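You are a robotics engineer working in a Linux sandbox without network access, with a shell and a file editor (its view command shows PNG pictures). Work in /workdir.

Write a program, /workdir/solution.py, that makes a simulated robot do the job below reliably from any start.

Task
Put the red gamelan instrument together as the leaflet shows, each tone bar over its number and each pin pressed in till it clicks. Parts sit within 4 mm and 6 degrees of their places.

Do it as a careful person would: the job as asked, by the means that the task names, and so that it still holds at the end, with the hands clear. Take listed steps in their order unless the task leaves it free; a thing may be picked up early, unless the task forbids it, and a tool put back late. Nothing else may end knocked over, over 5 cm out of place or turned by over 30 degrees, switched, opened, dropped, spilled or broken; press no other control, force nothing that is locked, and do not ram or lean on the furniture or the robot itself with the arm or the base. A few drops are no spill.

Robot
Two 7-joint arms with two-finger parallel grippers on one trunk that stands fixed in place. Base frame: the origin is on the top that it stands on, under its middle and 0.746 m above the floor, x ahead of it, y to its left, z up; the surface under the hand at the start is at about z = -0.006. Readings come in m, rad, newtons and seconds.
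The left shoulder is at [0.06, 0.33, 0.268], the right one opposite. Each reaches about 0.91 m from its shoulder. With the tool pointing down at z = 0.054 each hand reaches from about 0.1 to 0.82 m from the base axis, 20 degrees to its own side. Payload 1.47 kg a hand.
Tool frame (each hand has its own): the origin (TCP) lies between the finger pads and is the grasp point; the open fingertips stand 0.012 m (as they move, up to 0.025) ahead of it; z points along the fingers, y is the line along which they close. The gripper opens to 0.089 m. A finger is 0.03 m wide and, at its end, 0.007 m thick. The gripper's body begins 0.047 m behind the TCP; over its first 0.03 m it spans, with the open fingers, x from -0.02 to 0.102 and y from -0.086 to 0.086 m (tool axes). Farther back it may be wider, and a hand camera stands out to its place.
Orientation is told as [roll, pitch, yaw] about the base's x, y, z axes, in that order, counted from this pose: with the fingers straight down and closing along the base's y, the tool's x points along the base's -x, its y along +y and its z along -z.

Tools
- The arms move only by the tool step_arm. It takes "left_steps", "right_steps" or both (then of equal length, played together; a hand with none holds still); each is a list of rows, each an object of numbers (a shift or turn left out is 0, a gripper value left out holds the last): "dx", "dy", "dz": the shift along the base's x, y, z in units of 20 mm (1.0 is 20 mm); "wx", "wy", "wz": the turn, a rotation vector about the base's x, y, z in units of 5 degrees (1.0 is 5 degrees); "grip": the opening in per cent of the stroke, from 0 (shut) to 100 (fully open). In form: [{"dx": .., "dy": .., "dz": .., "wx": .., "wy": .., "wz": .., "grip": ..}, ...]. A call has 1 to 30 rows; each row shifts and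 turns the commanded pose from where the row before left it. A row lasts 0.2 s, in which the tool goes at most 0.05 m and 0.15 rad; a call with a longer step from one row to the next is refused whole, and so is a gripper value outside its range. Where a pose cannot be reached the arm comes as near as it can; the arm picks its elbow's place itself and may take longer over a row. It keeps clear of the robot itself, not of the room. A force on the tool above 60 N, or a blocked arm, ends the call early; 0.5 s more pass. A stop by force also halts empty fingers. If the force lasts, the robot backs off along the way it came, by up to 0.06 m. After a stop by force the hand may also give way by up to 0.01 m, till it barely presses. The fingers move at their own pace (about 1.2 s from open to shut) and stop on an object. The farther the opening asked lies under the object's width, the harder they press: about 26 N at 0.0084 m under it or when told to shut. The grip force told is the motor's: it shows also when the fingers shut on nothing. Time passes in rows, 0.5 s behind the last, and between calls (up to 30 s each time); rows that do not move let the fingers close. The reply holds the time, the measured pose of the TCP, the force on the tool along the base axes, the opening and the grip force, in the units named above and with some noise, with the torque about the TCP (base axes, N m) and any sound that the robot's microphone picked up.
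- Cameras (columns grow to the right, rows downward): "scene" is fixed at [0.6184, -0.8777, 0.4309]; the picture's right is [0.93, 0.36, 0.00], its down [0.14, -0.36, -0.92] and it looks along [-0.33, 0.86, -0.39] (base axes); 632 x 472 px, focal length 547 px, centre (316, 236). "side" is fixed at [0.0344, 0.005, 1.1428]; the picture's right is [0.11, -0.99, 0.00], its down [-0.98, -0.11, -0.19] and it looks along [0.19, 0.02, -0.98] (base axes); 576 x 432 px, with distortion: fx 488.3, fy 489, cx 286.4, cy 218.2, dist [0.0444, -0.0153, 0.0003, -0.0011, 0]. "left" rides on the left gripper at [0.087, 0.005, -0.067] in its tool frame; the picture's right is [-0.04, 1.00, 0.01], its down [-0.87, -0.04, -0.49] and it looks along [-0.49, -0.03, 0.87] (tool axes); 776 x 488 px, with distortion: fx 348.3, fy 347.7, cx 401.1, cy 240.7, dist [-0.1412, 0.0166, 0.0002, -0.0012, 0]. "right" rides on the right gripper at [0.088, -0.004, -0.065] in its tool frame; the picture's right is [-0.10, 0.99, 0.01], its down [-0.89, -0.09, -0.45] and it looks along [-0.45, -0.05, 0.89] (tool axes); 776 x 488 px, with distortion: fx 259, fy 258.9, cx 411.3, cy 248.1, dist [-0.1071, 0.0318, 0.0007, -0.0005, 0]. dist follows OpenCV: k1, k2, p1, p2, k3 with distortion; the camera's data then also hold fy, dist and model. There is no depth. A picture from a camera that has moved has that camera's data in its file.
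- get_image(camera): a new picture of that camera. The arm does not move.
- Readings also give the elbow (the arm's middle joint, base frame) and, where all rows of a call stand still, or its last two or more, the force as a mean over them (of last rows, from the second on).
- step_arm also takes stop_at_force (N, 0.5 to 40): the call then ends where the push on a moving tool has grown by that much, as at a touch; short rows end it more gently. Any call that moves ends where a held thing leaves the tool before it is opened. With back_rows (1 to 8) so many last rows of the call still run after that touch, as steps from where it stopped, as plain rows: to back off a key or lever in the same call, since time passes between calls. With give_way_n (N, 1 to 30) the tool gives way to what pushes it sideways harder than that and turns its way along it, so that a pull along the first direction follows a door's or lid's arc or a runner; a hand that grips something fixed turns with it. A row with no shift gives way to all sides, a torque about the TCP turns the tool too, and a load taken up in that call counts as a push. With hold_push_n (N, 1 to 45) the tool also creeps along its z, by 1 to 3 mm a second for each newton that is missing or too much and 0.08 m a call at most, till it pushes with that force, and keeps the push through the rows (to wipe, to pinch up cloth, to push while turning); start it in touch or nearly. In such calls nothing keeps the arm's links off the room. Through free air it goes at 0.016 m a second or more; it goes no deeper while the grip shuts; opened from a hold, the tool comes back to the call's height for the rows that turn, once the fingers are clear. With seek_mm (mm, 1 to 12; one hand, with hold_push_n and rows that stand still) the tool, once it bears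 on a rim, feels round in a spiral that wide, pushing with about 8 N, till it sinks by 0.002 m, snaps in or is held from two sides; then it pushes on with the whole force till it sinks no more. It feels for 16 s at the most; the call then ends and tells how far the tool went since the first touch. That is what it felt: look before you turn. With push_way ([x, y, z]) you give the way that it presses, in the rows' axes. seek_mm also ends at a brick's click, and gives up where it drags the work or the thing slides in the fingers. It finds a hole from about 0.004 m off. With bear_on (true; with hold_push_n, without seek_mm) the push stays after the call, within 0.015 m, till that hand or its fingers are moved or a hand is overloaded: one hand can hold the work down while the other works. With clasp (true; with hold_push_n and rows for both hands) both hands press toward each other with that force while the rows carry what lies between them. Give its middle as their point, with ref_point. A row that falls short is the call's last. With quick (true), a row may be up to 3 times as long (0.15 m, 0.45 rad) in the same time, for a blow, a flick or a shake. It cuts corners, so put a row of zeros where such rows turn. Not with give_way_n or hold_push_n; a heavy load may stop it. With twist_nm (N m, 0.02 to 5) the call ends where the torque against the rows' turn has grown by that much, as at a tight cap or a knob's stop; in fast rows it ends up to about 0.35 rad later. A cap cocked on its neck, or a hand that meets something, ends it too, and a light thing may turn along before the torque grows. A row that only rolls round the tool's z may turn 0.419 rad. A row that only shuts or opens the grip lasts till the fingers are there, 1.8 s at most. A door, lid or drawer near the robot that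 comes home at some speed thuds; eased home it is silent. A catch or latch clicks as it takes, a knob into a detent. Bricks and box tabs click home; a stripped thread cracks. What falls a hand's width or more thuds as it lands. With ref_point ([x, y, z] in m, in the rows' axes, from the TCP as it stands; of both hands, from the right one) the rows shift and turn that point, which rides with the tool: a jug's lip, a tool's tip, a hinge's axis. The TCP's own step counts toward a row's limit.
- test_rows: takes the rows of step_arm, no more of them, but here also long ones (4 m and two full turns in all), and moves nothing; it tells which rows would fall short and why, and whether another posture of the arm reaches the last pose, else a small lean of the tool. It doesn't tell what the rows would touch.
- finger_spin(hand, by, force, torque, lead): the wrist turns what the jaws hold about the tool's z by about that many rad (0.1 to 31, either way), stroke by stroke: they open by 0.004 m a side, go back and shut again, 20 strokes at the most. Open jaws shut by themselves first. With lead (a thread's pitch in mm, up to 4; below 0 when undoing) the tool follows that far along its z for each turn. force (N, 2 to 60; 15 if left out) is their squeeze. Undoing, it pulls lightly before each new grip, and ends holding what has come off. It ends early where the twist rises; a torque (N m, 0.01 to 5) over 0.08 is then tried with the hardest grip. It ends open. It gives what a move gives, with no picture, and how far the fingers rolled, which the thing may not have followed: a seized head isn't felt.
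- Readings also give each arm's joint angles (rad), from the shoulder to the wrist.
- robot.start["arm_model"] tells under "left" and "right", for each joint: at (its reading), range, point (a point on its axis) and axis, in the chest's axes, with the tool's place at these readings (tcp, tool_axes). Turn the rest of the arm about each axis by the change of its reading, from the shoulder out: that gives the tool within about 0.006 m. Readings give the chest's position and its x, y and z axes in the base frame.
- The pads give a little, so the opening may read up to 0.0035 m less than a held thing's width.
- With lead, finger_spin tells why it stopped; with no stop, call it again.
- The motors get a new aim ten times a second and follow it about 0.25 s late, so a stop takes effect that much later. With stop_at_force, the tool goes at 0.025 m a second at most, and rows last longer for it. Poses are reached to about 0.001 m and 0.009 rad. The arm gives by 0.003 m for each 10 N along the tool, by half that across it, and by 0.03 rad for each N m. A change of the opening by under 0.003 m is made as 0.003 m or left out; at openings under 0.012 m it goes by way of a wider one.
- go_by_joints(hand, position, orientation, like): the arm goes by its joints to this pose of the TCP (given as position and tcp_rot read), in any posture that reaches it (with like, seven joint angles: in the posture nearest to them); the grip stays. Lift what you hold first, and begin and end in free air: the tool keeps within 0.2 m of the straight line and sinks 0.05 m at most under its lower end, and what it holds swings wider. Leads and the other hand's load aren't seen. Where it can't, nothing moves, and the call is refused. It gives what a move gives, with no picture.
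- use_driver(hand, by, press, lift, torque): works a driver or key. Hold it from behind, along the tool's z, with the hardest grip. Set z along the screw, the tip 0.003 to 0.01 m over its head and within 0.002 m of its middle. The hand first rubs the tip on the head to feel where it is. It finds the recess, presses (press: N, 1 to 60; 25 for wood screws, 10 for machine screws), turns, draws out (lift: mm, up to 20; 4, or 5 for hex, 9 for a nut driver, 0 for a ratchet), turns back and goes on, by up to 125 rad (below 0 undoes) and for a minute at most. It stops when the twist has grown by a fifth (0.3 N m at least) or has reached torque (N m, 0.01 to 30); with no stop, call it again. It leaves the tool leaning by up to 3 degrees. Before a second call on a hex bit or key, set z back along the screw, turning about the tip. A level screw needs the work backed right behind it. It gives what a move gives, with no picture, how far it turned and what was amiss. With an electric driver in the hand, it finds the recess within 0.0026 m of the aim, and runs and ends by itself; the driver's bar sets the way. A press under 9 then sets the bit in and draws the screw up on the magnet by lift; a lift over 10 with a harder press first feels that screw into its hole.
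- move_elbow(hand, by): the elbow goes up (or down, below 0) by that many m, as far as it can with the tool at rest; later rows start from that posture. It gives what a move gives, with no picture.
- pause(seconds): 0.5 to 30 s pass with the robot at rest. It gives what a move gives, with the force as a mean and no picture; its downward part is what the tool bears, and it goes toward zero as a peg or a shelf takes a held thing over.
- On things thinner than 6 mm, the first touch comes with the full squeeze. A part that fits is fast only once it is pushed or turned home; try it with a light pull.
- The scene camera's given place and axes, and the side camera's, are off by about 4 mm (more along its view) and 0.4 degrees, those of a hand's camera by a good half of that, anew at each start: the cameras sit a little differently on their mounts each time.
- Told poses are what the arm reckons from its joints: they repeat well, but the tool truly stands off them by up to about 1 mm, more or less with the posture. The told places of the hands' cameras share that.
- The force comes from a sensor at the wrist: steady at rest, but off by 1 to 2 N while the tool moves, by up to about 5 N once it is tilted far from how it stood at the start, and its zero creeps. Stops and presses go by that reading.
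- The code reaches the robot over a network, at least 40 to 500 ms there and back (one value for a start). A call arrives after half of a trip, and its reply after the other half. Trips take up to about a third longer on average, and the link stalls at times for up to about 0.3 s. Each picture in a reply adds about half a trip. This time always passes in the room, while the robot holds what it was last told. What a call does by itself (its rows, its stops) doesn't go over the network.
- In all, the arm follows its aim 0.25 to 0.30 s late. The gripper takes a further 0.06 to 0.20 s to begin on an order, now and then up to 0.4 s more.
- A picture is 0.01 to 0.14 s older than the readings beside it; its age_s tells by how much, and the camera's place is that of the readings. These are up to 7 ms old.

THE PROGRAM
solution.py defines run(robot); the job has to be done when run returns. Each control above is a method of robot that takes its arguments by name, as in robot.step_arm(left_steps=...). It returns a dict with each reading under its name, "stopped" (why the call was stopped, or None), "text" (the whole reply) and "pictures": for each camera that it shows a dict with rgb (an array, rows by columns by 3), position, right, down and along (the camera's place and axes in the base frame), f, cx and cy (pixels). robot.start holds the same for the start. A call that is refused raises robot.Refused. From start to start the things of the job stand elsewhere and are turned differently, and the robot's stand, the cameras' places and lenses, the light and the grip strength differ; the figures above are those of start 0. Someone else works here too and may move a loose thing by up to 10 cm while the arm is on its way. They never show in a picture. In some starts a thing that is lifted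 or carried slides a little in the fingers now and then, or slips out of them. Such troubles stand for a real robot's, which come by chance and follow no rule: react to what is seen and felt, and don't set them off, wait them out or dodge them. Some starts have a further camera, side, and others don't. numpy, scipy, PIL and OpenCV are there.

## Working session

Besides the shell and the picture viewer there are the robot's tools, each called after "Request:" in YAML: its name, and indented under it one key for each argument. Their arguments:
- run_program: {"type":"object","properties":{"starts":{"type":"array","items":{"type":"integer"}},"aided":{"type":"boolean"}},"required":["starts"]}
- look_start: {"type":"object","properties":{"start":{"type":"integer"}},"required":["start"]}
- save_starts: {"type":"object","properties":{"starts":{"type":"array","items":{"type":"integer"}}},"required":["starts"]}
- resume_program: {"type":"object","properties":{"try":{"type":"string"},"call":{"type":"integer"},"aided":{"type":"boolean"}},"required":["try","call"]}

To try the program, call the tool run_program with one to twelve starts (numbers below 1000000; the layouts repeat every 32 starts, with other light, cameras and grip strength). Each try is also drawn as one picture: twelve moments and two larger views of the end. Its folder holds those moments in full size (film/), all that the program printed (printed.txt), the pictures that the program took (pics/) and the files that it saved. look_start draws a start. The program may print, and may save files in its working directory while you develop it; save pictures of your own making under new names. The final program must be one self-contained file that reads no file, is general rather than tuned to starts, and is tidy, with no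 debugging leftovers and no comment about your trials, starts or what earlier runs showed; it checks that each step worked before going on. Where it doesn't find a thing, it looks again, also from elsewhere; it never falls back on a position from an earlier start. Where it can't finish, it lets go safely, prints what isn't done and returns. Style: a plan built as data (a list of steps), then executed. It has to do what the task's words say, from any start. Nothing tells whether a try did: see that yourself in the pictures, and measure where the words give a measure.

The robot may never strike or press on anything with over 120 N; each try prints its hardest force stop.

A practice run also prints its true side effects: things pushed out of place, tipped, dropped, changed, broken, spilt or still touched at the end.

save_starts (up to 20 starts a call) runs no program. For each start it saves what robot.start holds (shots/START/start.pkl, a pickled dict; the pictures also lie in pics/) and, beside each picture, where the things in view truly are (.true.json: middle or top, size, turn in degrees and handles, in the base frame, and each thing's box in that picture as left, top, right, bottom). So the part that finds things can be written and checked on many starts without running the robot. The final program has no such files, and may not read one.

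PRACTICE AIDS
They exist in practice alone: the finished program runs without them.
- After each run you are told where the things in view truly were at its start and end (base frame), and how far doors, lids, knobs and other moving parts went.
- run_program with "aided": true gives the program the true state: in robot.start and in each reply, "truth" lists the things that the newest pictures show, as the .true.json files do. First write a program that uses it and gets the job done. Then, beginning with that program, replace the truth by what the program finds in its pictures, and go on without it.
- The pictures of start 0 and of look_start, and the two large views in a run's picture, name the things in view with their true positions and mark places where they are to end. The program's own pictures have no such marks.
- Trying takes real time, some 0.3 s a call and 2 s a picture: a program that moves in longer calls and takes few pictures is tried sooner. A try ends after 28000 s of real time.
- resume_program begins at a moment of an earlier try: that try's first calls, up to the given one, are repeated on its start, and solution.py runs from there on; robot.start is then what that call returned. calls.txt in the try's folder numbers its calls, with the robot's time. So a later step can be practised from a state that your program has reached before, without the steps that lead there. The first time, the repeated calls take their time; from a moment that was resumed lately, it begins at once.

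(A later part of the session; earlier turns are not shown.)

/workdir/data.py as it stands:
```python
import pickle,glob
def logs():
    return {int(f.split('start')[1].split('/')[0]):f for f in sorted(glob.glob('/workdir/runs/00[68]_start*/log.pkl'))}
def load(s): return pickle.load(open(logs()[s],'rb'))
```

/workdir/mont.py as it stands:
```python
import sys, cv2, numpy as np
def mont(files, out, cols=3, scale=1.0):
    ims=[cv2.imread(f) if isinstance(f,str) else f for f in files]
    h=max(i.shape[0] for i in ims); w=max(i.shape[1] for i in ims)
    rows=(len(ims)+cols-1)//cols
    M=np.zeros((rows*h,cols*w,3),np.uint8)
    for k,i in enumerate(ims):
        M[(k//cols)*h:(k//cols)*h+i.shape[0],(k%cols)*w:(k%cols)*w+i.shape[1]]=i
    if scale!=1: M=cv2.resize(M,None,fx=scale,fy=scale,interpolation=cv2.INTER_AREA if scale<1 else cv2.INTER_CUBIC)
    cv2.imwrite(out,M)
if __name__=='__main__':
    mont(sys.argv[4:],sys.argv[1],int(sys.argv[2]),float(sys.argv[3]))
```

```bash
cd /workdir && sed -n 1,300p src/40_kinds.py
```

```text
# --------------------------------------------------------------------------
# The kinds of parts: how they look, lie and are held. Each has its length along y.
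# --------------------------------------------------------------------------

UPRIGHT, HALF_TURN = turn(EX, np.pi / 2), pose(turn(EZ, np.pi))
LEVEL, UNTURNED = np.array([1, 1, 0, 0, 0, 1]), np.array([1, 1, 1, 0, 0, 0])
FIT, PASS, SHIFT = range(3)
HANDLED = 1.0
GRASP = np.dtype([("use", int), ("tool", float, (4, 4)), ("width", float), ("cost", float)])
BLACK = Paint((-0.5, -1.2, -1.1), (0, -0.33, -0.12), (1.25, 0.17, 0.3))
DARK = Paint(BLACK.tint, (0, -0.2, -0.12), (1.25, 0.25, 0.33))
SHEEN = Paint(BLACK.tint, BLACK.low, (1.7, 0.17, 0.3))
STEEL = Paint((4.2, -2.3, -0.7), (1.25, -0.28, -0.1), (FAR, 0.12, 0.32), middling=True)
GLINT = Paint((2.0, -1.7, 2.2), STEEL.low, STEEL.high)
GOLD = Paint((1.2, 1.8, -1.0), (1.25, -0.15, 0.2), (FAR, 0.48, FAR))
KNOB = Paint((-2.5, 0, 1.6), (0, -0.33, -0.12), (1.65, 0.42, 0.5))
HOLE = Paint((-1.0, -1.0, 0.5))
JADE = Paint((-1.8, 6.0, -4.2), (0, -FAR, 0.22), (FAR, -0.3, FAR))
CURL = Paint((3.0, 0, 0), (1.25, -0.45, 0.25), (FAR, 0.15, FAR))
WOOD = Paint((2.0, 0, -1.2), (1.15, -0.05, 0.33), (FAR, 0.4, FAR))
BROWN = Paint((3.0, -4.8, 1.4), (1.05, 0.27, 0.2), (1.65, 0.75, FAR), middling=True)


def spun_points(profile, step):
    """Points on the body that the half profile (radius, y) sweeps about y."""
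    rim = np.unique(outline(profile, step, closed=False).reshape(-1, 3), axis=0)
    return carry(pose(turn(EY, around(8))), rim).reshape(-1, 3)


def drawn_points(segments, half, layers):
    """Points on the body that is the outline drawn out along z."""
    rim = segments[:, 0]
    face = np.concatenate([rim, rim.mean(0) + 0.66 * (rim - rim.mean(0)), rim.mean(0) + 0.33 * (rim - rim.mean(0))])
    return np.concatenate([face + z * EZ for z in np.linspace(-half, half, layers)])


def both_sides(profile, step, paint, depth, bulge):
    """The two pieces of a round shape that a half profile gives; seen aslant, its ends bulge."""
    right = outline(profile, step, closed=False)
    return [(side, paint, depth, bulge * np.sqrt(np.max(side[..., 0] ** 2) - side[..., 0] ** 2), True)
            for side in (right, right[::-1, ::-1] * [-1, 1, 1])]


def spots(view, paint, size, z, wanted):
    """Where, at height z, the picture shows spots of that paint and size; the clearest first."""
    sigma = max(0.35 * size * view.focal[0] / (view.eye[2] - z), 1.0)
    value = view.log @ paint.tint.astype(np.float32)
    response = cv2.GaussianBlur(value, (0, 0), 0.6 * sigma) - cv2.GaussianBlur(value, (0, 0), 1.6 * sigma)
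    response = cv2.GaussianBlur(np.clip(response, 0, 0.8) * paint.suits(view.log), (0, 0), 0.6 * sigma)
    peaks = (response == ndimage.maximum_filter(response, int(2 * sigma + 4))) & (response > 0.06)
    points = view.at_height(np.argwhere(peaks)[:, ::-1], z)
    keep = wanted(points) & view.sees(points)
    return top_few(points[keep], response[peaks][keep], 40)


class Part:
    """A part as it was last seen or handled; of a vague one, only the place is known."""

    def __init__(self, kind, frame, score=HANDLED, views=(), vague=False):
        self.kind, self.frame, self.score, self.views, self.vague = kind, frame, score, views, vague

    @property
    def points(self):
        return carry(self.frame, self.kind.points)

    @property
    def corners(self):
        return carry(self.frame, box(*zip(self.kind.points.min(0), self.kind.points.max(0))))

    @property
    def centre(self):
        return carry(self.frame, self.kind.shape.centre)

    def overlap(self, others):
        """How much of the part lies over the others in its views; a phantom is pieced together from them."""
        return np.mean([KDTree(unit(cloud(others) - view.eye)).query(unit(self.points - view.eye))[0]
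                        < 0.002 / norm(self.centre - view.eye) for view in self.views])


def cloud(parts):
    return np.concatenate([np.full((1, 3), FAR)] + [part.points for part in parts])


def clearest(parts):
    return max(parts, key=lambda part: part.score)


class Kind:
    """What all kinds share: a clue leads to poses, which are tried against several views.

    A clue is (paint, size, poses about the spot); heights are those that a spot may have. A match
    that scores enough is worth a closer look; one that scores sure is believed.
    A grasp is of use to FIT the part, to PASS it to the other hand, or just to SHIFT it.
    """
    view_count, view_spread, heart, spins, shift_cost, freedom = 4, 0.1, np.zeros(3), pose()[None], 8, np.ones(6)

    def __init__(self, scale):
        self.scale, self.family = scale, [self]

    def pinches(self, use, y, depth, x=(0,), roll=(0,), yaw=(0,), tilt=(0,), slide=(0,), toll=0):
        """Grasps that come from +z and close along x, but for these mm and degrees; first values are best."""
        lists = y, depth, x, roll, yaw, tilt, slide
        y, depth, x, roll, yaw, tilt, slide = values = np.array(combos(*lists), float)
        cost = toll + np.array([0.03, 0.25, 0.03, 0, 0.003, 0.005, 0.06]) @ np.abs(values - values[:, :1])
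        rot = turn(EY, roll * DEGREE) @ turn(EZ, yaw * DEGREE) @ turn(EX, tilt * DEGREE) @ axes(-EZ, EY)
        tips = pose(rot, np.c_[x, y, 0 * x] * MM * self.scale) @ pose(at=np.c_[slide, 0 * x, depth] * MM * self.scale)
        tips = np.concatenate([tips, tips @ HALF_TURN])
        local = carry(inv(tips), self.points)
        between_pads = (np.abs(local[..., 0]) < FINGER_HALF + 0.0015) & (local[..., 2] < 0.002)
        low, high = local[..., 1].min(1, where=between_pads, initial=FAR), local[..., 1].max(1, where=between_pads, initial=-FAR)
        grasps = np.zeros(len(tips), GRASP)
        grasps["use"], grasps["cost"], grasps["width"] = use, np.tile(cost, 2), np.clip(high - low, 0, STROKE)
        grasps["tool"] = tips @ pose(at=np.c_[0 * low, (low + high) / 2, -tip_reach(grasps["width"])])
        return grasps[(high > low) & (high - low < STROKE - 0.01)]

    def guesses(self, views, table_z, wanted):
        """For each spot, the poses that suit its own picture best, at each height that it may have."""
        heights = table_z + self.scale * np.array(self.heights)
        for view, (paint, size, rests) in itertools.product(views, self.clues):
            for spot in spots(view, paint, size, heights[0], wanted):
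                frames = shifted(rests, spot)
                scores = self.rough.match([view], frames, self.slack)
                if scores.max() > 0.6 * self.enough:
                    ways = (heights - heights[0])[:, None] * (view.eye - spot) / (view.eye - spot)[2]
                    yield shifted(top_few(frames, scores, 4)[:, None], ways).reshape(-1, 4, 4)

    def find(self, views, table_z, wanted, tries, others=(), again=()):
        """The parts in the wanted region, besides those others; some may have been found again already."""
        leads, found, kept = [], [*others, *again], list(others)
        for frames in self.guesses(views, table_z, wanted):
            near = best_views(views, carry(frames[0], self.shape.middles), self.view_count)
            above = carry(frames, self.shape.middles)[..., 2].min(1) > table_z - 0.005
            scores = self.rough.match(near, frames, self.slack) * above
            leads.append((scores.max(), top_few(frames, scores, 3), near))
        for _, frames, near in sorted(leads, key=lambda lead: -lead[0]):
            rivals = [part.score for part in found if near and self.same(frames[0], part.frame, near)]
            if near and len(found) < tries + len(others) + len(again) and len(rivals) < 2 and max(rivals, default=0) < 0.65:
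                found.append(self.polish(near, frames))
        found = [part.kind.settle(part, table_z) for part in found[len(others):] if part.score > self.enough]
        for part in sorted(found, key=lambda part: -part.score):
            rests = -0.005 < part.points[:, 2].min() - table_z < 0.09
            if rests and part.overlap(kept) < 0.42 and not any(self.same(part.frame, other.frame, part.views) for other in kept):
                kept.append(part)
        return kept[len(others):]

    def settle(self, part, table_z):
        """The part laid level and, if it is about that low, on the table, provided that its pictures agree."""
        upward = np.abs(part.frame[2, :3]) == np.abs(part.frame[2, :3]).max()
        up = part.frame[:3, :3] @ (upward * np.sign(part.frame[2, :3]))
        frame = pose(turn(unit(np.cross(up, EZ)), np.arccos(min(up[2], 1))), part.centre) @ shifted(part.frame, -part.centre)
        gap = carry(frame, self.points)[:, 2].min() - table_z
        lies = abs(gap) < 0.007
        spread = np.r_[np.where(upward & lies, 1e-5, 0.003), np.where(upward, 0.1, 1e-5)]
        frame, _ = self.shape.fit(part.views, shifted(frame, -gap * lies * EZ), spread)
        score = self.shape.match(part.views, frame, 0.002)
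        agrees = score > part.score - (0.1 if lies or up[2] > 0.99 else 0.02)
        return Part(self, frame, max(score, part.score), part.views) if agrees else part

    def seen_near(self, views, frame):
        """Where the views show a part that should have this pose, slid on the level; None if they don't."""
        frames, _ = self.shape.climb(views, np.array([frame] * 3), np.geomspace(0.008, 0.002, 8), LEVEL)
        upward = np.abs(frame[2, :3]) > 0.7
        spread = np.r_[np.where(upward, 0.0003, 0.001), np.where(upward, 0.02, 0.003)]
        fits = [self.shape.fit(views, start, spread, (6, 4, 3, 2)) for start in (frame, *frames)]
        seen, share = max(fits, key=lambda fit: fit[1] + 0.15 * (fit is fits[0]))
        return seen if share > 0.4 else None

    def sits(self, views, seat):
        seen = self.seen_near(views, seat)
        return seen is not None and norm(carry(seen - seat, self.points)).max() < 0.0045

    def shows(self, view, frame):
        """Whether this one close view shows the part in about that pose."""
        fitted, share = self.shape.fit([view], frame, [0.0003] * 3 + [0.003] * 3, (6, 4, 3))
        return share > 0.35 or self.shape.match([view], np.array([fitted, frame]), 0.003).max() > 0.3

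    def polish(self, views, frames):
        frames, scores = self.shape.climb(views, frames, np.geomspace(1.2 * self.slack, 0.002, 7), self.freedom)
        frame, _ = self.shape.fit(views, frames[scores.argmax()], 1e-6 + self.freedom * np.repeat([0.003, 0.1], 3), (3, 2, 2))
        if self.shape.is_round:
            frame = pose(axes(frame[:3, 1], EZ + 1e-6)[:, [1, 2, 0]], frame[:3, 3])
        return Part(self, frame, self.shape.match(views, frame, 0.002), views)

    def same(self, a, b, views):
        """Whether the two poses cover each other in so many views that they are one thing."""
        a, b = carry(a, self.heart), carry(b, self.heart)
        return np.mean([norm(np.cross(a - b, unit(a - view.eye))) < self.apart for view in views]) > 0.4


class Bar(Kind):
    """The frame lies in the middle; the number reads with +y as its top."""
    heights = (0.025, 0.004, 0.045, 0.063)
    slack, enough, sure, apart = 0.004, 0.35, 0.55, 0.025
    NUMBERS = [[(-5, 7), (1, 11), (1, -10), (-5, -10), (7, -10)],
               [(-6, 7), (-2, 10.5), (3, 10), (6, 6), (4, 1), (-4, -6), (-6, -10), (7, -10)],
               [(-6, 7), (-1, 10.5), (5, 8), (5, 3), (-1, 0.5), (6, -3), (6, -7), (0, -10), (-6, -7)],
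               [(8, -5), (-8, -5), (3, 11), (3.5, -11)],
               [(6, 10.5), (-4, 10.5), (-5, 1), (1, 3), (6, 0), (6, -6), (0, -10), (-6, -7)],
               [(5, 8), (0, 10.5), (-5, 6), (-6, -3), (-2, -10), (4, -9), (6, -4), (3, 2), (-5, 0)],
               [(-7, 10.5), (6, 10.5), (0, -1), (-2, -11)]]

    def __init__(self, scale, index, family):
        self.name, self.scale, self.family = f"tone bar {index + 1}", scale, family
        self.hole_y, half = scale * BAR_HOLE_Y[index], BAR_HOLE_Y[index] + 0.026
        side, end = (outline(line, 0.013, closed=False) for line in ([(0.019, -half), (0.019, half)], [(-0.019, -half), (0.019, -half)]))
        pieces = [(side, GOLD, 0.008, 0.004, False), (end, GOLD, 0.008, 0.004, False),
                  (circle(0.004, 6) - BAR_HOLE_Y[index] * EY, HOLE, 0.004, 0.004, False)]
        pieces += [(segments * [-1, -1, 1], *rest) for segments, *rest in pieces]
        self.shape, self.rough = Shape(pieces, scale), Shape(pieces[:4], scale)
        self.points = scale * drawn_points(rectangle(0.019, half, 0.004), 0.004, 2)
        self.clues = [(HOLE, 0.008, pose(turn(EZ, around(72))) @ pose(at=self.hole_y * EY))]
        self.number = scale * (outline(np.array(self.NUMBERS[index]) * MM, MM, closed=False).mean(1) + 0.004 * EZ)
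        self.grasps = np.concatenate(
            [self.pinches(use, y=(0, -11, 11, -22, 22, -33, 33, -44, 44), depth=(4.5, 3)) for use in (FIT, SHIFT)]
            + [self.pinches(use, y=side * np.array([10, 0, 20, -10]), depth=(depth, depth - 1.5), tilt=[side * tilt], toll=4)
               for use in (FIT, SHIFT) for side in (1, -1) for tilt, depth in ((15, 0.5), (28, -3), (40, -6.5))]
            + [self.pinches(SHIFT, y=(-42, 42), depth=[6], roll=(-15, 15, -25, 25), tilt=(0, -15, 15, -30, 30), toll=6)])

    def polish(self, views, frames):
        """Tells the bars apart by their length, counted from the hole that gave the clue."""
        frame = top_few(*self.rough.climb(views, frames, [self.slack] * 3), 1)[0]
        guesses = [(bar, frame @ pose(at=(bar.hole_y - self.hole_y) * EY)) for bar in self.family]
        guesses.sort(key=lambda guess: -guess[0].shape.match(views, guess[1], self.slack))
        part = clearest([Kind.polish(bar, views, frame[None]) for bar, frame in guesses[:3]])
        part.frame = max((part.frame, part.frame @ HALF_TURN), key=lambda f: part.kind.ink(views, f))
        return part

    def ink(self, views, frame):
        """How much ink lies along the strokes of the number."""
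        strokes = carry(frame, self.number)
        return -sum(view.colour(strokes)[:, :2].mean() for view in views if view.sees(frame[:3, 3]))


class Knob(Kind):
    """The head of a pin that stands in a hole, in wood or brass; nothing else of the pin shows then."""
    heights, freedom = (0.042, 0.036, 0.049, 0.078, 0.086, 0.094), UNTURNED
    slack, enough, apart = 0.003, 0.6, 0.009

    def __init__(self, scale):
        super().__init__(scale)
        self.shape = self.rough = Shape([(arc - 0.002 * EZ, KNOB, 0.003, 0.0065, True) for arc in np.split(circle(0.007, 16), 8)], scale)
        self.points, self.clues = self.shape.middles, [(Paint(KNOB.tint), 0.015, pose()[None])]


class Spike(Kind):
    """A pin that stands on its head. Its shaft is dark then, but its tip shines, and so may the head."""
    heights, freedom = (0.05,), LEVEL * UNTURNED
    slack, enough, apart = 0.0025, 0.4, 0.009

    def __init__(self, scale):
        super().__init__(scale)
        head = [(arc + 0.002 * EZ, SHEEN, 0.003, 0.0065, True) for arc in np.split(circle(0.007, 16), 4)]
        tip = [(arc + 0.042 * EZ, GLINT, MM, 0, False) for arc in np.split(circle(0.0017, 8), 4)]
        self.shape = self.rough = Shape(head + tip, scale)
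        self.points, self.clues = self.shape.middles, [(GLINT, 0.005, pose(at=-0.042 * scale * EZ)[None])]


class Head(Kind):
    """The head of a loose pin whose shaft is hidden or in the dark."""
    heights, freedom = (0.0075, 0.018, 0.03, 0.042, 0.055, 0.075), UNTURNED
    slack, enough, apart = 0.0035, 0.45, 0.009

    def __init__(self, scale):
        super().__init__(scale)
        self.shape = self.rough = Blob(0.0085, DARK, scale)
        self.points, self.clues = self.shape.middles, [(DARK, 0.015, pose()[None])]

    def polish(self, views, frames):
        frames, scores = self.shape.climb(views, frames, [self.slack] * 5, self.freedom)
        return Part(self, frames[scores.argmax()], scores.max() * (len(views) > 2), views)

    def settle(self, part, table_z):
        return part


class Pin(Kind):
    """The frame lies in the middle of the head; the shaft points along -y."""
    name = "pin"
    heights = (0.0075, 0.018, 0.03, 0.042, 0.063, 0.075, 0.095)
    slack, enough, sure, apart = 0.003, 0.35, 0.58, 0.009
    spins, shift_cost = pose(turn(EY, around(24))), 5.5
    HEAD = np.array([(2.5, -8), (6, -8), (7.5, -8), (7.5, 4), (6.6, 5.2), (4.5, 8), (0, 8)]) * MM
    SHAFT = np.array([(0.6, -42), (2.5, -37), (2.5, -25), (2.5, -8)]) * MM

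    def __init__(self, scale):
        super().__init__(scale)
        dark = 0.9 * self.HEAD
        pieces = [*both_sides(dark[:4], 0.004, BLACK, 0.005, 1.06), *both_sides(dark[3:], 0.006, BLACK, 0.005, 0.95),
                  *both_sides(self.SHAFT[:3], 0.006, STEEL, 0.0025, 0), *both_sides(self.SHAFT[2:], 0.005, STEEL, 0.0025, 0),
                  (outline([(-MM, -0.04), (MM, -0.04)], 1, closed=False), STEEL, 0.003, 0, True)]
        self.shape = self.rough = Shape(pieces, scale, True, 0.3, STEEL, lambda head, up: 0.6 * head ** 3 * (up > 0.97))
        self.knob, self.spike, self.head = Knob(scale), Spike(scale), Head(scale)
        self.points = scale * spun_points(np.concatenate([self.SHAFT, self.HEAD[1:]]), 0.003)
        lying = pose(turn(EZ, around(48)))
        leaning = [pose(turn(EZ, around(count)) @ turn(EX, slope * DEGREE)) for count, slope in ((24, -40), (16, 35), (12, 65), (1, 90), (1, -90))]
        self.clues = [(BLACK, 0.015, np.concatenate([lying, *leaning])),
                      (GLINT, 0.005, np.concatenate([lying @ pose(at=y * EY) for y in np.arange(0.012, 0.04, 0.005)]))]
        slides, rolls = (0, -5, 5, -10, 10, -13, 13, -17, 17), (0, -14, 14, -26, 26, -38, 38)
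        endwise = self.pinches(SHIFT, y=[-17], depth=(6, 4.5, 3), roll=rolls, yaw=(90, 82, 98, 75, 105), slide=slides, toll=3)
        ends = carry(inv(endwise["tool"]), scale * box([0], (self.SHAFT[0, 1], 0), [0]))
```

View /workdir/runs/040_start175/film.png

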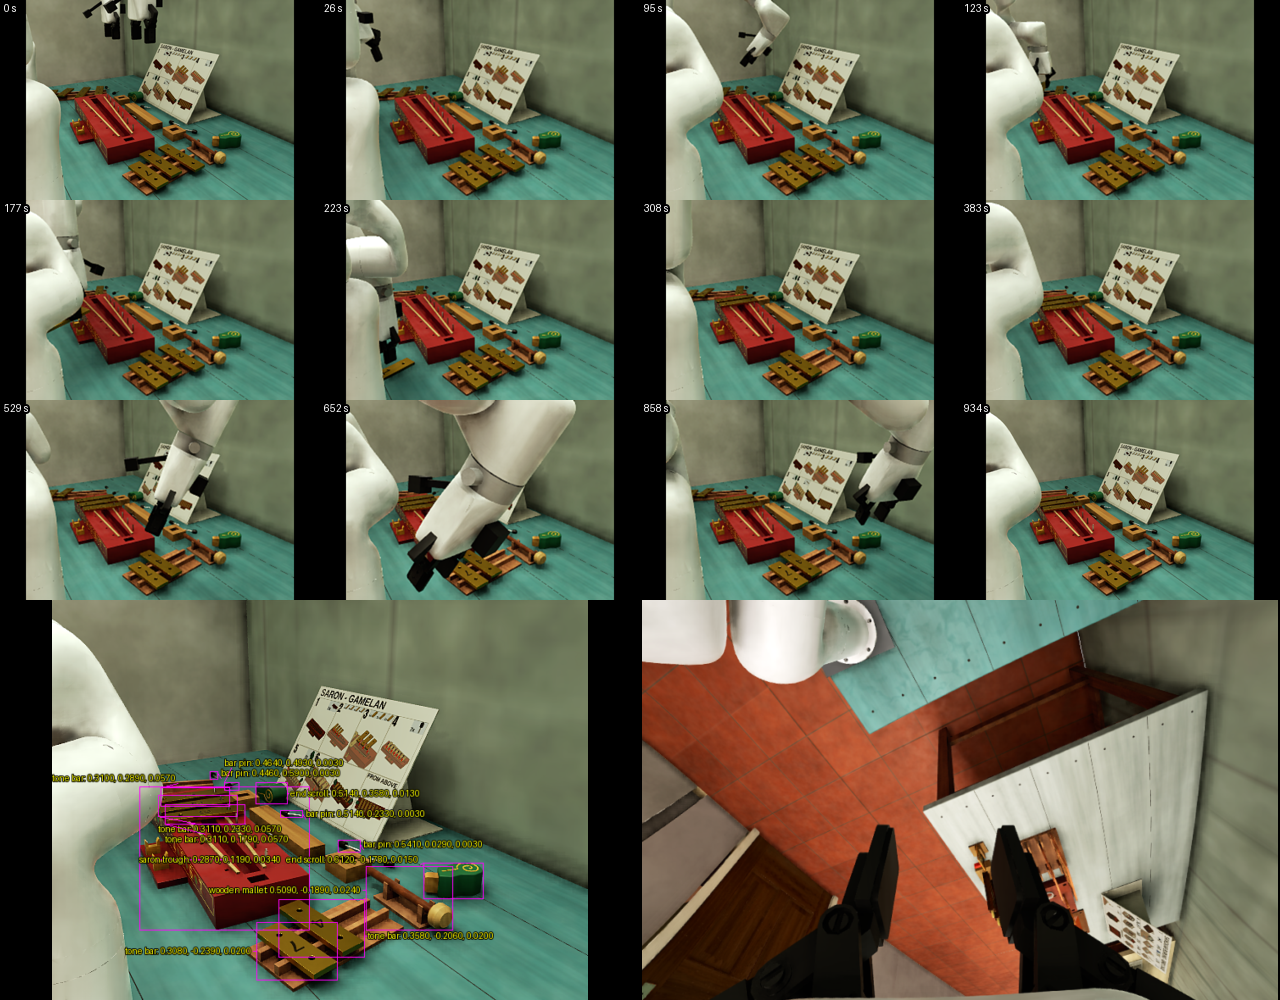

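```bash
cd /workdir && cat tap.py; cat lg; cat dev.py | head -60; sed -n 1,8p runs/040_start175/calls.txt; ls runs/040_start175/pics | head -8; ls runs/040_start175/pics | wc -l; cat runs/040_start175/pics/$(ls runs/040_start175/pics | grep json | sed -n 10p) | head -c 900
```

```text
# ======================= development tap (never in the final file) =======================
import pickle, time, os, sys, io, traceback, types
np.set_printoptions(precision=1, suppress=True, linewidth=200)
G = globals(); D = types.SimpleNamespace(n=0, t=0, log=None, job=None, plan=None, ev=0, truth=None, t0=time.time())
def say(*a):
    if D.log: print(f"[{D.n} {D.t:.0f}s]", *a, file=D.log, flush=True)
    else: print(*a)
class Pk(pickle.Pickler):
    def persistent_id(self, o):
        if isinstance(o, View): return ('view', o.path, o.frame.tolist(), getattr(o, 'gains', None), o.depth.astype(np.float16).tobytes())
        if isinstance(o, Kind): return ('kind', o.name, float(o.scale))
        if isinstance(o, Tap): return ('robot',)
        if isinstance(o, Step): return ('step', o.task, float(o.kind.scale))
        if isinstance(o, (Way, Goal, Step, Meeting)): return ('tuple', type(o).__name__, tuple(o))
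        if isinstance(o, type) and G.get(o.__name__) is o and o.__name__ in OWN: return ('class', o.__name__)
OWN = 'Part Room Body Stock Planner Job Arm Solid Clutter'.split()
KINDS, VIEWS = {}, {}
Part.vague = False
def plan_of(scale):
    if scale not in KINDS: KINDS[scale] = _build_plan(scale)
    return KINDS[scale]
_build_plan = build_plan
def build_plan(scale): return plan_of(float(scale))
class Un(pickle.Unpickler):
    def persistent_load(self, p):
        if p[0] == 'view':
            if p[1] not in VIEWS:
                cam, pic = pickle.load(open(p[1], 'rb')); pic['rgb'] = cv2.imdecode(pic['rgb'], 1)
                v = View.__new__(View); _view_init(v, cam, pic, [], MAST[:1]); v.path = p[1]; v.raw = pic['rgb']
                v.correct(inv(v.frame) @ np.array(p[2]), np.ones(3) if p[3] is None else p[3])
                v.depth = np.frombuffer(p[4], np.float16).astype(float).reshape(v.depth.shape); VIEWS[p[1]] = v
            return VIEWS[p[1]]
        if p[0] == 'kind': return next(s.kind for s in plan_of(p[2]) if s.kind.name == p[1])
        if p[0] == 'step': return next(s for s in plan_of(p[2]) if s.task == p[1])
        if p[0] == 'tuple': return G[p[1]](*p[2]) if len(p[2]) == len(G[p[1]]._fields) else p[2]
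        return G[p[1]] if p[0] == 'class' else None
def dump(o, f):
    import gzip
    with gzip.open(f, 'wb', 1) as h: Pk(h).dump(o)
def undump(f):
    import gzip
    return Un(gzip.open(f, 'rb')).load()
_view_init, _correct = View.__init__, View.correct
def view_init(self, camera, picture, solids, balls):
    _view_init(self, camera, picture, solids, balls)
    if D.log:
        self.path = f'{D.dir}/v{D.n}.pkl'; pickle.dump((camera, dict(picture, rgb=cv2.imencode('.png', picture['rgb'], [cv2.IMWRITE_PNG_COMPRESSION, 1])[1])), open(f'd/v{D.n}.pkl', 'wb'))
def correct(self, fix, gains): self.gains = np.array(gains).tolist(); _correct(self, fix, gains)
View.__init__, View.correct = view_init, correct
class Halt(BaseException): pass
class Tap:
    def __init__(s, robot): s.robot, s.start, s.Refused = robot, robot.start, robot.Refused
    def __getattr__(s, name):
        def f(**k):
            D.n += 1
            try: r = getattr(s.robot, name)(**k)
            except s.Refused as e: say('REFUSED', name, k.get('hand'), D.job.body.joints(k.get('hand', 'left')).round(2).tolist(), np.round(k.get('like', []), 2).tolist(), e); raise
            if r.get('truth'): D.truth = r['truth']
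            if name == 'get_image':
                for h, load in (D.job.body.loads.items() if hasattr(D.job, 'stock') and r.get('truth') else []):
                    if load and h == k['camera']:
                        T = D.job.body.tool(h); mid = {'pin': (0, -17, 0), 'scroll': (-12.5, 25, 0)}.get(load.kind.name, (0, 0, 0)); c = carry(T @ load.frame, np.array(mid) * MM * load.kind.scale)
                        t = min(r['truth'], key=lambda t: norm(t['centre'] - c))
                        if norm(t['centre'] - c) < 0.05: say('   . HELD', load.kind.name, (t['centre'] - c) @ T[:3, :3] * 1e3, 'tilt', t.get('tilt'))
                return r
            D.t = r['time']; h = k.get('hand') or ('left' if 'left_steps' in k else 'right')
            extra = {a: b for a, b in r.items() if not a.startswith(('left', 'right', 'chest', 'head')) and a not in ('time', 'text', 'pictures', 'truth') and b}
            rows = k.get(h + '_steps', [])
            d = np.sum([[w.get(a, 0) * 20 for a in ('dx', 'dy', 'dz')] for w in rows], 0) if rows else ''
            say('   .', h[0], name[:2], d, *[f'{a[:9]}={b}' for a, b in k.items() if np.isscalar(b) and a != 'hand'], 'p', np.array(r[h + '_position']) * 1e3, 'F', np.array(r[h + '_contact_force']),
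                f"w {r[h + '_gripper_width'] * 1e3:.1f}", *['TOUCH' if 'as much as was asked' in str(b) else f'{a}: {b}' for a, b in extra.items() if not a.startswith(('stopped ', 'stops so'))])
            if name == 'go_by_joints':
                q = np.array(r[h + '_joint angles']); B = D.job.body; A = B.arms[h]
                print(D.n, h, *B.joints(h), *np.round(k['like'], 3), *q, round(A.outreach(np.array([k['like']]))[0], 3), round(B.gap(h, q[None])[0], 3), round(r['time'] - B.now['time'], 2), file=open('joints.txt', 'a'))
            if extra: print(D.n, r['text'], file=open('texts.txt', 'a'))
            if D.t > OPT.get('until', 1e9): raise Halt
            return r
        return f
def tw(f): return np.r_[f[:3, 3] * 1e3, np.degrees(Rotation.from_matrix(f[:3, :3]).as_rotvec())]
def show(o):
    if isinstance(o, Part): return f'<{o.kind.name} {o.centre * 1e3} {o.score:.2f}>'
    if isinstance(o, Way): return f'Way({o.cost:.1f} {o.hand} ' + (f"use {o.grasp['use']} c {o.grasp['cost']:.1f} w {o.grasp['width'] * 1e3:.0f} o {o.opening * 1e3:.0f})" if o.hand else ')')
    if isinstance(o, Goal): return f'Goal({o.cost:.1f} lean {np.degrees(lean(o.tool)):.0f})'
    if isinstance(o, Step): return o.task
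    if isinstance(o, Kind): return o.name
    if isinstance(o, (list, tuple)): return ' '.join(filter(None, map(show, o)))
    if isinstance(o, (str, bool, np.bool_)): return str(o)
    if isinstance(o, float): return f'{o:.4g}'
    return ''
def watch(cls, name, save=False, before=None, after=None):
    if not hasattr(cls, name): return
    inner = getattr(cls, name)
    def f(self, *a, **k):
        tag = ''
        if save and D.log: D.ev += 1; tag = f'e{D.ev}'; dump(dict(job=D.job, args=a, n=D.n, truth=D.truth), f'd/{tag}_{name}.gz')
        pre = before(self, *a) if before else None; t = time.process_time(); A = show(a)
        if name in ('carry_out', 'pick_up', 'hand_over', 'insert', 'press', 'set_down'): say('>>', name, tag, A)
        try: r = inner(self, *a, **k)
        except Setback as e: say('!!', name, tag, e); raise
        if name not in ('carry_out', 'pick_up', 'hand_over', 'insert', 'press', 'set_down'):
            say(name, tag, A, '->', after(self, pre, r, *a) if after else show(r), f'({time.process_time() - t:.1f}s)')
        return r
    setattr(cls, name, f)
def install():
    for n in ('carry_out', 'pick_up', 'hand_over', 'insert', 'set_down', 'make_room'): watch(Job, n, True)
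    watch(Job, 'press'); watch(Stock, 'take_stock', True); watch(Planner, 'choose', True); watch(Stock, 'sits', True); watch(Kind, 'seen_near', False, None, lambda s, p, r, v, f: None if r is None else tw(inv(f) @ r))
    watch(Job, 'measure_load', True, lambda s, h, *a: s.body.loads[h].frame, lambda s, p, r, h, *a: f'{tw(pose(at=-0.018 * EZ) @ s.body.loads[h].frame @ inv(p) @ pose(at=0.018 * EZ))}')
    watch(Room, 'trough_drift', False, None, lambda s, p, r, *a: tw(inv(s.trough) @ r @ s.trough))
    watch(Room, 'follow_trough', False, lambda s, *a: s.trough, lambda s, p, r, *a: tw(inv(p) @ s.trough))
_run, _job_init = run, Job.__init__
def job_init(self, robot): D.job = self; _job_init(self, robot)
Job.__init__ = job_init
def run(robot):
    os.makedirs('d', exist_ok=True); D.log = open('log.txt', 'w'); D.dir = '/workdir/runs/' + os.path.basename(os.getcwd()) + '/d'; install(); tap = Tap(robot)
    say(os.getcwd())
    try:
        if OPT.get('resume'):
            c = undump(OPT['resume'].replace('@', os.path.basename(os.getcwd()).split('start')[-1])); job = D.job = c['job']; job.body.robot = tap; job.__dict__.setdefault('begun', set()); D.n = c['n']
            job.body.call('pause', seconds=0.5)
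            if OPT.get('code'): exec(OPT["code"], dict(G, job=job, c=c, plan=build_plan(job.room.scale), robot=tap))
            else: job.execute(build_plan(job.room.scale))
        else:
            if OPT.get('only'):
                ex = Job.execute; Job.execute = lambda s, plan: ex(s, [plan[int(k)] for k in OPT['only'].split(',')])
            _run(tap)
    except Halt: print('halted')
    except Exception: traceback.print_exc(file=D.log); D.log.flush(); print(traceback.format_exc()[-600:]); dump(dict(job=D.job, n=D.n), 'd/crash.gz')
    import resource
    print(f'real {time.time() - D.t0:.0f} cpu {time.process_time():.0f} sim {D.t:.0f} calls {D.n} MB {resource.getrusage(0).ru_maxrss // 1000}')
#!/bin/bash
# lg run from to : log lines by call number
awk -v a=$2 -v b=$3 '{n=substr($1,2)+0; if(n>=a&&n<=b) print}' runs/$1/log.txt | sed "s/{'stopped': .stopped in row \([0-9]*\) ([a-z]* hand): the force on the tool changed.*tool got./STOP\1/; s/   \. / /; s/\[ */[/g; s/  */ /g; s/stop_at_f/sf/" | cut -c1-${4:-170}
import glob,pickle,sys,time
from data import *
from mont import mont
_src=''.join(open(f).read() for f in sorted(glob.glob('/workdir/src/*.py')))+'\nOPT = {}\n'+open('/workdir/tap.py').read()
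open('/tmp/all.py','w').write(_src); exec(compile(_src,'/tmp/all.py','exec'))
def ev(run,n): return undump(glob.glob(f'/workdir/runs/{run}/d/e{n}_*')[0])
def evs(run,name): return sorted(glob.glob(f'/workdir/runs/{run}/d/e*_{name}.gz'),key=lambda f:(f.split('/')[3],int(f.split('/e')[-1].split('_')[0])))
np.set_printoptions(precision=3,suppress=True,linewidth=170)
def tool_of(st,h): return pose(Rotation.from_euler('xyz',st[h+'_tcp_rot']).as_matrix()@TOOL_DOWN,st[h+'_position'])
def views_of(s):
    L=load(s); st0=pickle.load(open(f'/workdir/shots/{s}/start.pkl','rb')); arms={h:Arm(h,st0) for h in HANDS}; out=[]
    for p in L:
        st=p['state']; h=p['cam']; o=OTHER[h]
        balls=np.concatenate([MAST]+[a.column for a in arms.values()]+[arms[k].link_balls(np.array([st[k+'_joint angles']]))[0] for k in HANDS]+[place_balls(tool_of(st,o),hand_balls(0.089))])
        v=View(h,p,[Solid(carry(tool_of(st,h),b)) for b in hand_boxes(st[h+'_gripper_width'],0.003)],balls); v.tag=p['tag']; v.raw=p['rgb']; v.state=st; out.append(v)
    import tru
    return out,tru.truth(s)
def draw(v,segs,scale=2,col=(255,255,255),im=None):
    if im is None: im=cv2.resize(np.ascontiguousarray(v.raw[...,::-1]),None,fx=scale,fy=scale,interpolation=cv2.INTER_CUBIC)
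    P=((v.project(segs)+0.5)*scale-0.5)*16
    for (a,b),ok in zip(P.astype(int),v.sees(segs.mean(1))):
        if ok and a.min()>0 and b.min()>0: cv2.line(im,tuple(a),tuple(((a+b)//2)),col,1,cv2.LINE_AA,4)
    return im
def crop(v,im,p,r,scale=2,out=None):
    c=v.project(np.asarray(p))*scale; r=int(r/norm(p-v.eye)*v.focal[0]*scale)
    c=cv2.getRectSubPix(im,(2*r,2*r),tuple(np.clip(c,0,np.array(im.shape[1::-1])-1).astype(float)))
    return c if out is None else cv2.resize(c,(out,out),interpolation=cv2.INTER_CUBIC if out>2*r else cv2.INTER_AREA)
def quick_cal(V,t):
    sc=t['size'][0]/0.49; yaw=np.radians(t['yaw'])
    F=pose(turn(EZ,yaw),[*t['centre'][:2],t['foot_top_z'][0]+0.0555*sc])@pose(at=[0,0.025*sc,0])
    def model(p,v):
        k=5+6*HANDS.index(v.camera)
        return carry(v.frame@inv(nudge(p[k:k+6]))@inv(v.frame)@F@pose(turn(EZ,p[3])*(sc+p[4]),p[:3]),TROUGH.segments)
    m=[2*MM,2*MM,3*MM,.005,.005,.005]
    p,q=fit_edges(V,model,TROUGH.paint.tint,[.01,.01,.01,.03,.002]+m+m,[8,6,4,3,2,2])
    for v in V: k=5+6*HANDS.index(v.camera); v.frame=v.frame@nudge(p[k:k+6])
    return F@pose(turn(EZ,p[3]),p[:3]),sc+p[4]
def plane(v,F,sc,xr,yr,res,step=None):
    xs=np.arange(xr[0],xr[1],res); ys=np.arange(yr[1],yr[0],-res)
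    X=carry(F,np.stack([*np.meshgrid(xs,ys),np.zeros((len(ys),len(xs)))],-1)*MM*sc); uv=v.project(X).astype(np.float32)
    im=cv2.remap(np.ascontiguousarray(v.raw[...,::-1]),uv[...,0],uv[...,1],cv2.INTER_CUBIC)
    if step:
        for x in np.arange(np.ceil(xr[0]/step)*step,xr[1],step):
            c=int(round((x-xr[0])/res)); im[::5,min(c,im.shape[1]-1)]=255; cv2.putText(im,f'{x:.0f}',(c,10),0,0.35,(0,255,255),1)
        for y in np.arange(np.ceil(yr[0]/step)*step,yr[1],step):
            r=int(round((yr[1]-y)/res)); im[min(r,im.shape[0]-1),::5]=255; cv2.putText(im,f'{y:.0f}',(0,r),0,0.35,(0,255,255),1)
    return im
import os
def prepared(s):
    f=f'/tmp/prep{s}.pkl'
    if os.path.exists(f):
        D,tr,F,sc=pickle.load(open(f,'rb')); V=[]
        for d in D:
            v=View.__new__(View); v.__dict__.update(d); v.rgb=cv2.GaussianBlur(v.raw.astype(np.float32),(0,0),0.6); v.log=np.log(v.rgb+12); V.append(v)
        return V,tr,F,sc
    import tru
    V,tr=views_of(s); room=Room(); O=[v for v in V if v.tag=='over']; room.find_trough(O); room.find_furniture(O,[Arm(h,tru.start(s)) for h in HANDS])
    for v in V: v.block(room.screens)
    room.calibrate(V); F,sc=room.trough,room.scale
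    pickle.dump(([{k:x for k,x in v.__dict__.items() if k not in('rgb','log')} for v in V],tr,F,sc),open(f,'wb')); return V,tr,F,sc
1 0.2 s get_image
2 0.8 s get_image
3 3.8 s go_by_joints
4 5.7 s go_by_joints
5 6.0 s get_image
6 8.3 s go_by_joints
7 10.4 s go_by_joints
8 10.7 s get_image
000_left.json
000_left.png
000_right.json
000_right.png
000_scene.json
000_scene.png
000_side.json
000_side.png
398
{"position": [0.2269, 0.0243, 0.2677], "right": [0.2758, 0.9603, 0.0419], "down": [0.7915, -0.2517, 0.5569], "along": [0.5453, -0.1204, -0.8295], "f": 315.0, "cx": 381.3, "cy": 237.9, "fy": 314.8, "dist": [-0.1118, 0.0266, -0.0019, -0.0004, 0], "model": "radial", "age_s": 0.038}
```

```bash
cd /workdir && cat src/25_shape.py src/30_trough.py; sed -n 300,345p src/40_kinds.py
```

```text
class Paint:
    """A surface colour: the mix (tint) in which it stands out, and its bounds.

    The bounds are those of a third of the log brightness, log red/green and log green/blue.
    A middling paint has more of its tint than some backgrounds, and less than others.
    """
    MEASURES = np.array([[1 / 9, 1, 0], [1 / 9, -1, 1], [1 / 9, 0, -1]])

    def __init__(self, tint, low=(-FAR,) * 3, high=(FAR,) * 3, middling=False):
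        self.tint, self.low, self.high, self.middling = map(np.array, (tint, low, high, middling))

    def suits(self, colours):
        measures = colours @ self.MEASURES
        return np.clip(1 - np.maximum(self.low - measures, measures - self.high).max(-1) / 0.15, 0, 1)


class Shape:
    """How a thing looks: outlines in its xy plane, drawn out along z or, if round, spun about y.

    Each piece is (segments, paint, depth, half, wall): how far the paint reaches inward, half the
    piece's thickness, and whether it is a wall rather than a mark on the two faces. Pieces of the
    sunk paint may be hidden while the thing stands up; trust rates them by the others and by how upright it is.
    """

    def __init__(self, pieces, scale=1.0, is_round=False, lenience=0.05, sunk=None, trust=lambda others, up: 0):
        self.is_round, self.lenience, self.trust = is_round, lenience, trust
        self.sunk = np.array([piece[1] is sunk for piece in pieces])
        self.segments = scale * np.concatenate([piece[0] for piece in pieces])
        paints, depth, self.wall = (np.array([p[k] for p in pieces for _ in p[0]]) for k in (1, 2, 4))
        half = np.concatenate([np.broadcast_to(p[3], p[0].shape[:2]) for p in pieces])
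        self.paint = Paint(*zip(*((p.tint, p.low, p.high, p.middling) for p in paints)))
        self.depth, self.half = scale * depth, scale * half
        self.middles, self.lengths = self.segments.mean(1), norm(self.segments[:, 1] - self.segments[:, 0])
        self.normals = np.cross(self.segments[:, 1] - self.segments[:, 0], EZ)
        joined = norm(self.segments[:, 0] - np.roll(self.segments[:, 1], 1, 0)) < 1e-6
        self.joins = np.arange(len(joined))[:, None] - np.c_[joined, 0 * joined]
        self.centre = (self.middles.min(0) + self.middles.max(0)) / 2
        self.radius = norm(self.middles - self.centre).max()
        self.members = np.repeat(np.eye(len(pieces)), [len(piece[0]) for piece in pieces], 0)
        self.members /= self.members.sum(0)

    def edges(self, frames, eye):
        """The segments that show from the eye."""
        if self.is_round:
            spun = axes(frames[..., :3, 1], eye - frames[..., :3, 3])[..., [1, 2, 0]]
            frames = pose(spun, frames[..., :3, 3])
        eye = (eye - frames[..., None, :3, 3]) @ frames[..., :3, :3]
        front = np.where(eye[..., 2] >= 0, 1, -1)
        wall_shows = self.wall & (((eye - self.middles) * self.normals).sum(-1) > 0)
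        z = self.half * np.where(wall_shows, -front, front)[..., self.joins]
        local = self.segments + z[..., None] * EZ
        local = np.where(front[..., None, None] > 0, local, local[..., ::-1, :])
        return carry(frames, local.reshape(local.shape[:-3] + (-1, 3))).reshape(local.shape)

    def shares(self, views, frames, width):
        """How well the pictures show each piece at each pose, up to 1."""
        total, count = np.zeros(frames.shape[:-2] + (1,)), 0.15
        for view in views:
            segments = self.edges(frames, view.eye)
            ends = view.project(segments)
            middle, along = (ends[..., 0, :] + ends[..., 1, :]) / 2, ends[..., 1, :] - ends[..., 0, :]
            zoom = view.focal[0] / norm(frames[..., None, None, :3, 3] - view.eye)
            outward = unit(along)[..., ::-1] * [-1, 1] * zoom
            inside = pick(view.log, middle - outward * np.minimum(width, self.depth)[:, None])
            contrast = ((inside - pick(view.log, middle + outward * width)) * self.paint.tint).sum(-1)
            shows = np.maximum(np.tanh(np.where(self.paint.middling, np.abs(contrast), contrast)), -0.2) * self.paint.suits(inside)
            seen = view.sees(segments[..., 0, :], middle) * norm(along) / (zoom[..., 0] * self.lengths)
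            total, count = total + (shows * seen) @ self.members, count + seen @ self.members
        return np.maximum(total / count, 0 * self.sunk)

    def match(self, views, frames, width):
        """The same for the whole thing; every piece has to show."""
        shares = self.shares(views, frames, width)
        credit = self.sunk * self.trust(shares[..., ~self.sunk].mean(-1, keepdims=True), frames[..., 2, 1:2])
        return np.exp(np.log(np.maximum(shares, credit) + self.lenience).mean(-1)) - self.lenience

    def climb(self, views, frames, widths, freedom=np.ones(6)):
        """Moves each pose to where it matches best, in random steps along the room's axes."""
        random = np.random.default_rng(0)
        for width in widths:
            twists = random.normal(size=(40, 6)) * freedom * np.repeat([0.6 * width, width / self.radius], 3)
            twists *= random.random((40, 6)) < np.linspace(0, 0.7, 40)[:, None] ** 0.5
            pivots = pose(at=carry(frames, self.centre))[:, None]
            guesses = pivots @ nudge(twists) @ inv(pivots) @ frames[:, None]
            scores = self.match(views, guesses, width)
            frames = guesses[np.arange(len(frames)), scores.argmax(1)]
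        return frames, scores.max(1)

    def fit(self, views, frame, spread, reaches=(4, 3, 2, 2)):
        """The pose near frame that fits the pictures' edges, and the share of edges that it meets."""
        twist, share = fit_edges(views, lambda t, view: self.edges(frame @ nudge(t), view.eye), self.paint.tint, spread, reaches)
        return frame @ nudge(twist), share


class Blob(Shape):
    """A round patch. Unlike a band of shadow, it stands out along each of its diameters."""

    def __init__(self, radius, paint, scale):
        rim = circle(radius, 16)
        super().__init__([(rim[k::8], paint, radius / 2, 0, False) for k in range(8)], scale)

    def match(self, views, frames, width):
        shares = self.shares(views, frames, max(width, 0.4 * self.radius))
        return 0.7 * shares.min(-1) + 0.3 * shares.mean(-1)


def best_views(views, points, count):
    """The views that show the points most fully, nearly and steeply."""
    ways = [view.eye - points.mean(0) for view in views]
    merits = [view.sees(points).mean() ** 3 * unit(way)[2] ** 2 / norm(way) for view, way in zip(views, ways)]
    return [views[k] for k in np.argsort(merits)[::-1][:count] if merits[k] > 0.2 * max(merits)]


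def top_few(frames, scores, count):
    return frames[np.argsort(-scores)[:count]]


# --------------------------------------------------------------------------
# The things' shapes at scale 1. The trough's frame lies in the middle of its
# top: x runs from place 1 to place 7, y from the sockets to the posts.
# --------------------------------------------------------------------------

TROUGH_HALF, TROUGH_HEIGHT, MORTISE_X, PIN_ENGAGED = (0.245, 0.075), 0.0555, 0.222, 0.0135
BAR_X = (np.arange(7) - 3) * 0.058
BAR_HOLE_Y = np.linspace(0.054, 0.033, 7)


def trough_shape(*mortises):
    pits = [rectangle(0.1997, 0.0138, 0.02)]
    pits += [rectangle(0.009, 0.0141, 0.005) + [x, 0, 0] for x in mortises]
    pits += [rectangle(0.0027, 0.0027, 0.003) + [x, -y, 0] for x, y in zip(BAR_X, BAR_HOLE_Y)]
    rope = rectangle(0.196, 0.0031, 0.018) + [0, 0, 0.0037]
    ropes = [rope + side * (0.0335 - 0.0604 * rope[..., :1]) * EY for side in (1, -1)]
    return Shape([(rectangle(*TROUGH_HALF, 0.015), Paint(2 * RED), 0.02, 0, False),
                  (np.concatenate(pits), Paint(-2 * RED), 0.003, 0, False),
                  (np.concatenate(ropes), Paint(2 * GREEN), 0.003, 0, False)])


TROUGH, PLAIN_TROUGH = trough_shape(-MORTISE_X, MORTISE_X), trough_shape()
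TROUGH_TOP = Shape([(rectangle(*TROUGH_HALF, 0.04), Paint(RED - GREEN), 0.015, 0, False),
                    (rectangle(*TROUGH_HALF, 0.04), Paint(RED), 0.015, 0, False)])
LEAFLET = Shape([(rectangle(0.21, 0.151, 0.03) + 0.151 * EY, Paint(RED + 0.5 * BLUE), 0.008, 0, False)])
LEAFLET_SLOPE = 60 * DEGREE
PAPER = np.array([0.043, 0.017, -0.06])
TABLE_HALF = (0.425, 0.65)
TABLE = Shape([(rectangle(*TABLE_HALF, 0.04), Paint((-3, 1.5, 1.5)), 0.03, 0, False)])


def trough_boxes():
    """The trough's body, its front shelf, the two cradles and the posts."""
    return ([box((-0.245, 0.245), (-0.075, 0.075), (-0.07, 0)), box((-0.085, 0.085), (-0.127, 0), (-0.07, -0.042))]
            + [box((x - 0.005, x + 0.005), (-0.121, -0.095), (-0.07, -0.014)) for x in (-0.035, 0.035)]
            + [box((-0.003, 0.003), (-0.003, 0.003), (0, 0.023)) + [x, y, 0] for x, y in zip(BAR_X, BAR_HOLE_Y)])


        ends = carry(inv(endwise["tool"]), scale * box([0], (self.SHAFT[0, 1], 0), [0]))
        self.grasps = np.concatenate([
            *(self.pinches(FIT, y=[0], depth=[5.5 - abs(tilt) / 30], roll=range(0, 180, 15), tilt=[tilt - 90],
                           slide=[0.3 * tilt], toll=abs(tilt) / 60) for tilt in (0, 15, -15, 30, -30)),
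            self.pinches(PASS, y=(-28, -33, -39, -44), depth=(6.5, 4.5, 3), roll=(0, -10, 10, -20, 20, -30, 30), tilt=(0, -12, 12, 25)),
            *(self.pinches(use, y=(-35, -40), depth=np.array([6, 4.5]) / np.cos(tilt * DEGREE), yaw=yaws, tilt=[tilt], slide=[15.5], toll=2)
              for tilt in (35, 44) for use, yaws in ((PASS, [0]), (SHIFT, (20, -20, 40, -40)))),
            self.pinches(PASS, y=[-36], depth=(12, 6), roll=range(0, 360, 30), tilt=(45, 65, 90), toll=1),
            self.pinches(SHIFT, y=[-2], depth=(6, 4, 2.5), roll=rolls[:3], tilt=(0, -15, 15, -30, 30, -42, 42, -60), slide=slides),
            self.pinches(SHIFT, y=[-8], depth=(6, 4, 2.5), roll=rolls[:5], yaw=(20, -20, 45, -45), slide=slides, toll=0.3),
            endwise[(np.abs(ends[..., 0]) < FINGER_HALF + np.array([-0.0015, 0.001])).all(1)]])
        self.grasps = self.grasps[(self.grasps["use"] != PASS) | (self.grasps["width"] < 0.008)]

    def find(self, views, table_z, wanted, tries, others=(), again=()):
        standing = [Part(self, knob.frame @ pose(UPRIGHT), knob.score, knob.views) for knob in self.knob.find(views, table_z, wanted, tries, others)]
        pins = standing + super().find(views, table_z, wanted, tries, [*others, *standing], again)
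        sure = [*others, *(pin for pin in pins if pin.score > self.sure)]
        upended = [Part(self, spike.frame @ pose(UPRIGHT.T), spike.score, spike.views) for spike in self.spike.find(views, table_z, wanted, tries, sure)]
        for guess in upended + [self.grown_from(head, table_z) for head in self.head.find(views, table_z, wanted, tries, sure)]:
            rivals = [pin for pin in pins if self.same(pin.frame, guess.frame, guess.views)]
            if guess.overlap(sure) < 0.3:
                pins = [pin for pin in pins if pin not in rivals] + [clearest([guess, *rivals])]
        return pins

    def grown_from(self, head, table_z):
        """The likeliest pin with this head and with its tip as low as it can be; a clear head counts in its favour."""
        slope = np.arcsin(np.clip((head.centre[2] - table_z - 0.002) / (-self.SHAFT[0, 1] * self.scale), 0, 1))
        yaws, slopes = combos(around(72), slope - np.array([0, 0.07, 0.14]))
        frames = head.frame @ pose(turn(EZ, yaws) @ turn(EX, slopes))
        frames = top_few(frames, self.shape.match(head.views, frames, self.slack), 8)
        frames, scores = self.shape.climb(head.views, frames, [0.002] * 4, UNTURNED)
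        return Part(self, frames[scores.argmax()], (scores.max() + head.score) / 2 + 0.03, head.views, vague=True)

    def shows(self, view, frame):
        erect = self.knob if frame[2, 1] > 0 else self.spike
        return super().shows(view, frame) or (abs(frame[2, 1]) > 0.99 and erect.shows(view, pose(at=frame[:3, 3])))

    def sits(self, views, seat):
        """A pin need not be pressed home yet."""
        knob = self.knob.polish(views, pose(at=seat[:3, 3] + box([0], [0], (0, 0.007, 0.014))))
        miss = knob.frame[:3, 3] - seat[:3, 3]
        return knob.score > 0.25 and norm(miss[:2]) < 0.005 and abs(miss[2]) < PIN_ENGAGED * self.scale


class Scroll(Kind):
    """The frame lies in the middle of the shoulder; the tenon points along -y, the head leans to -x."""
```

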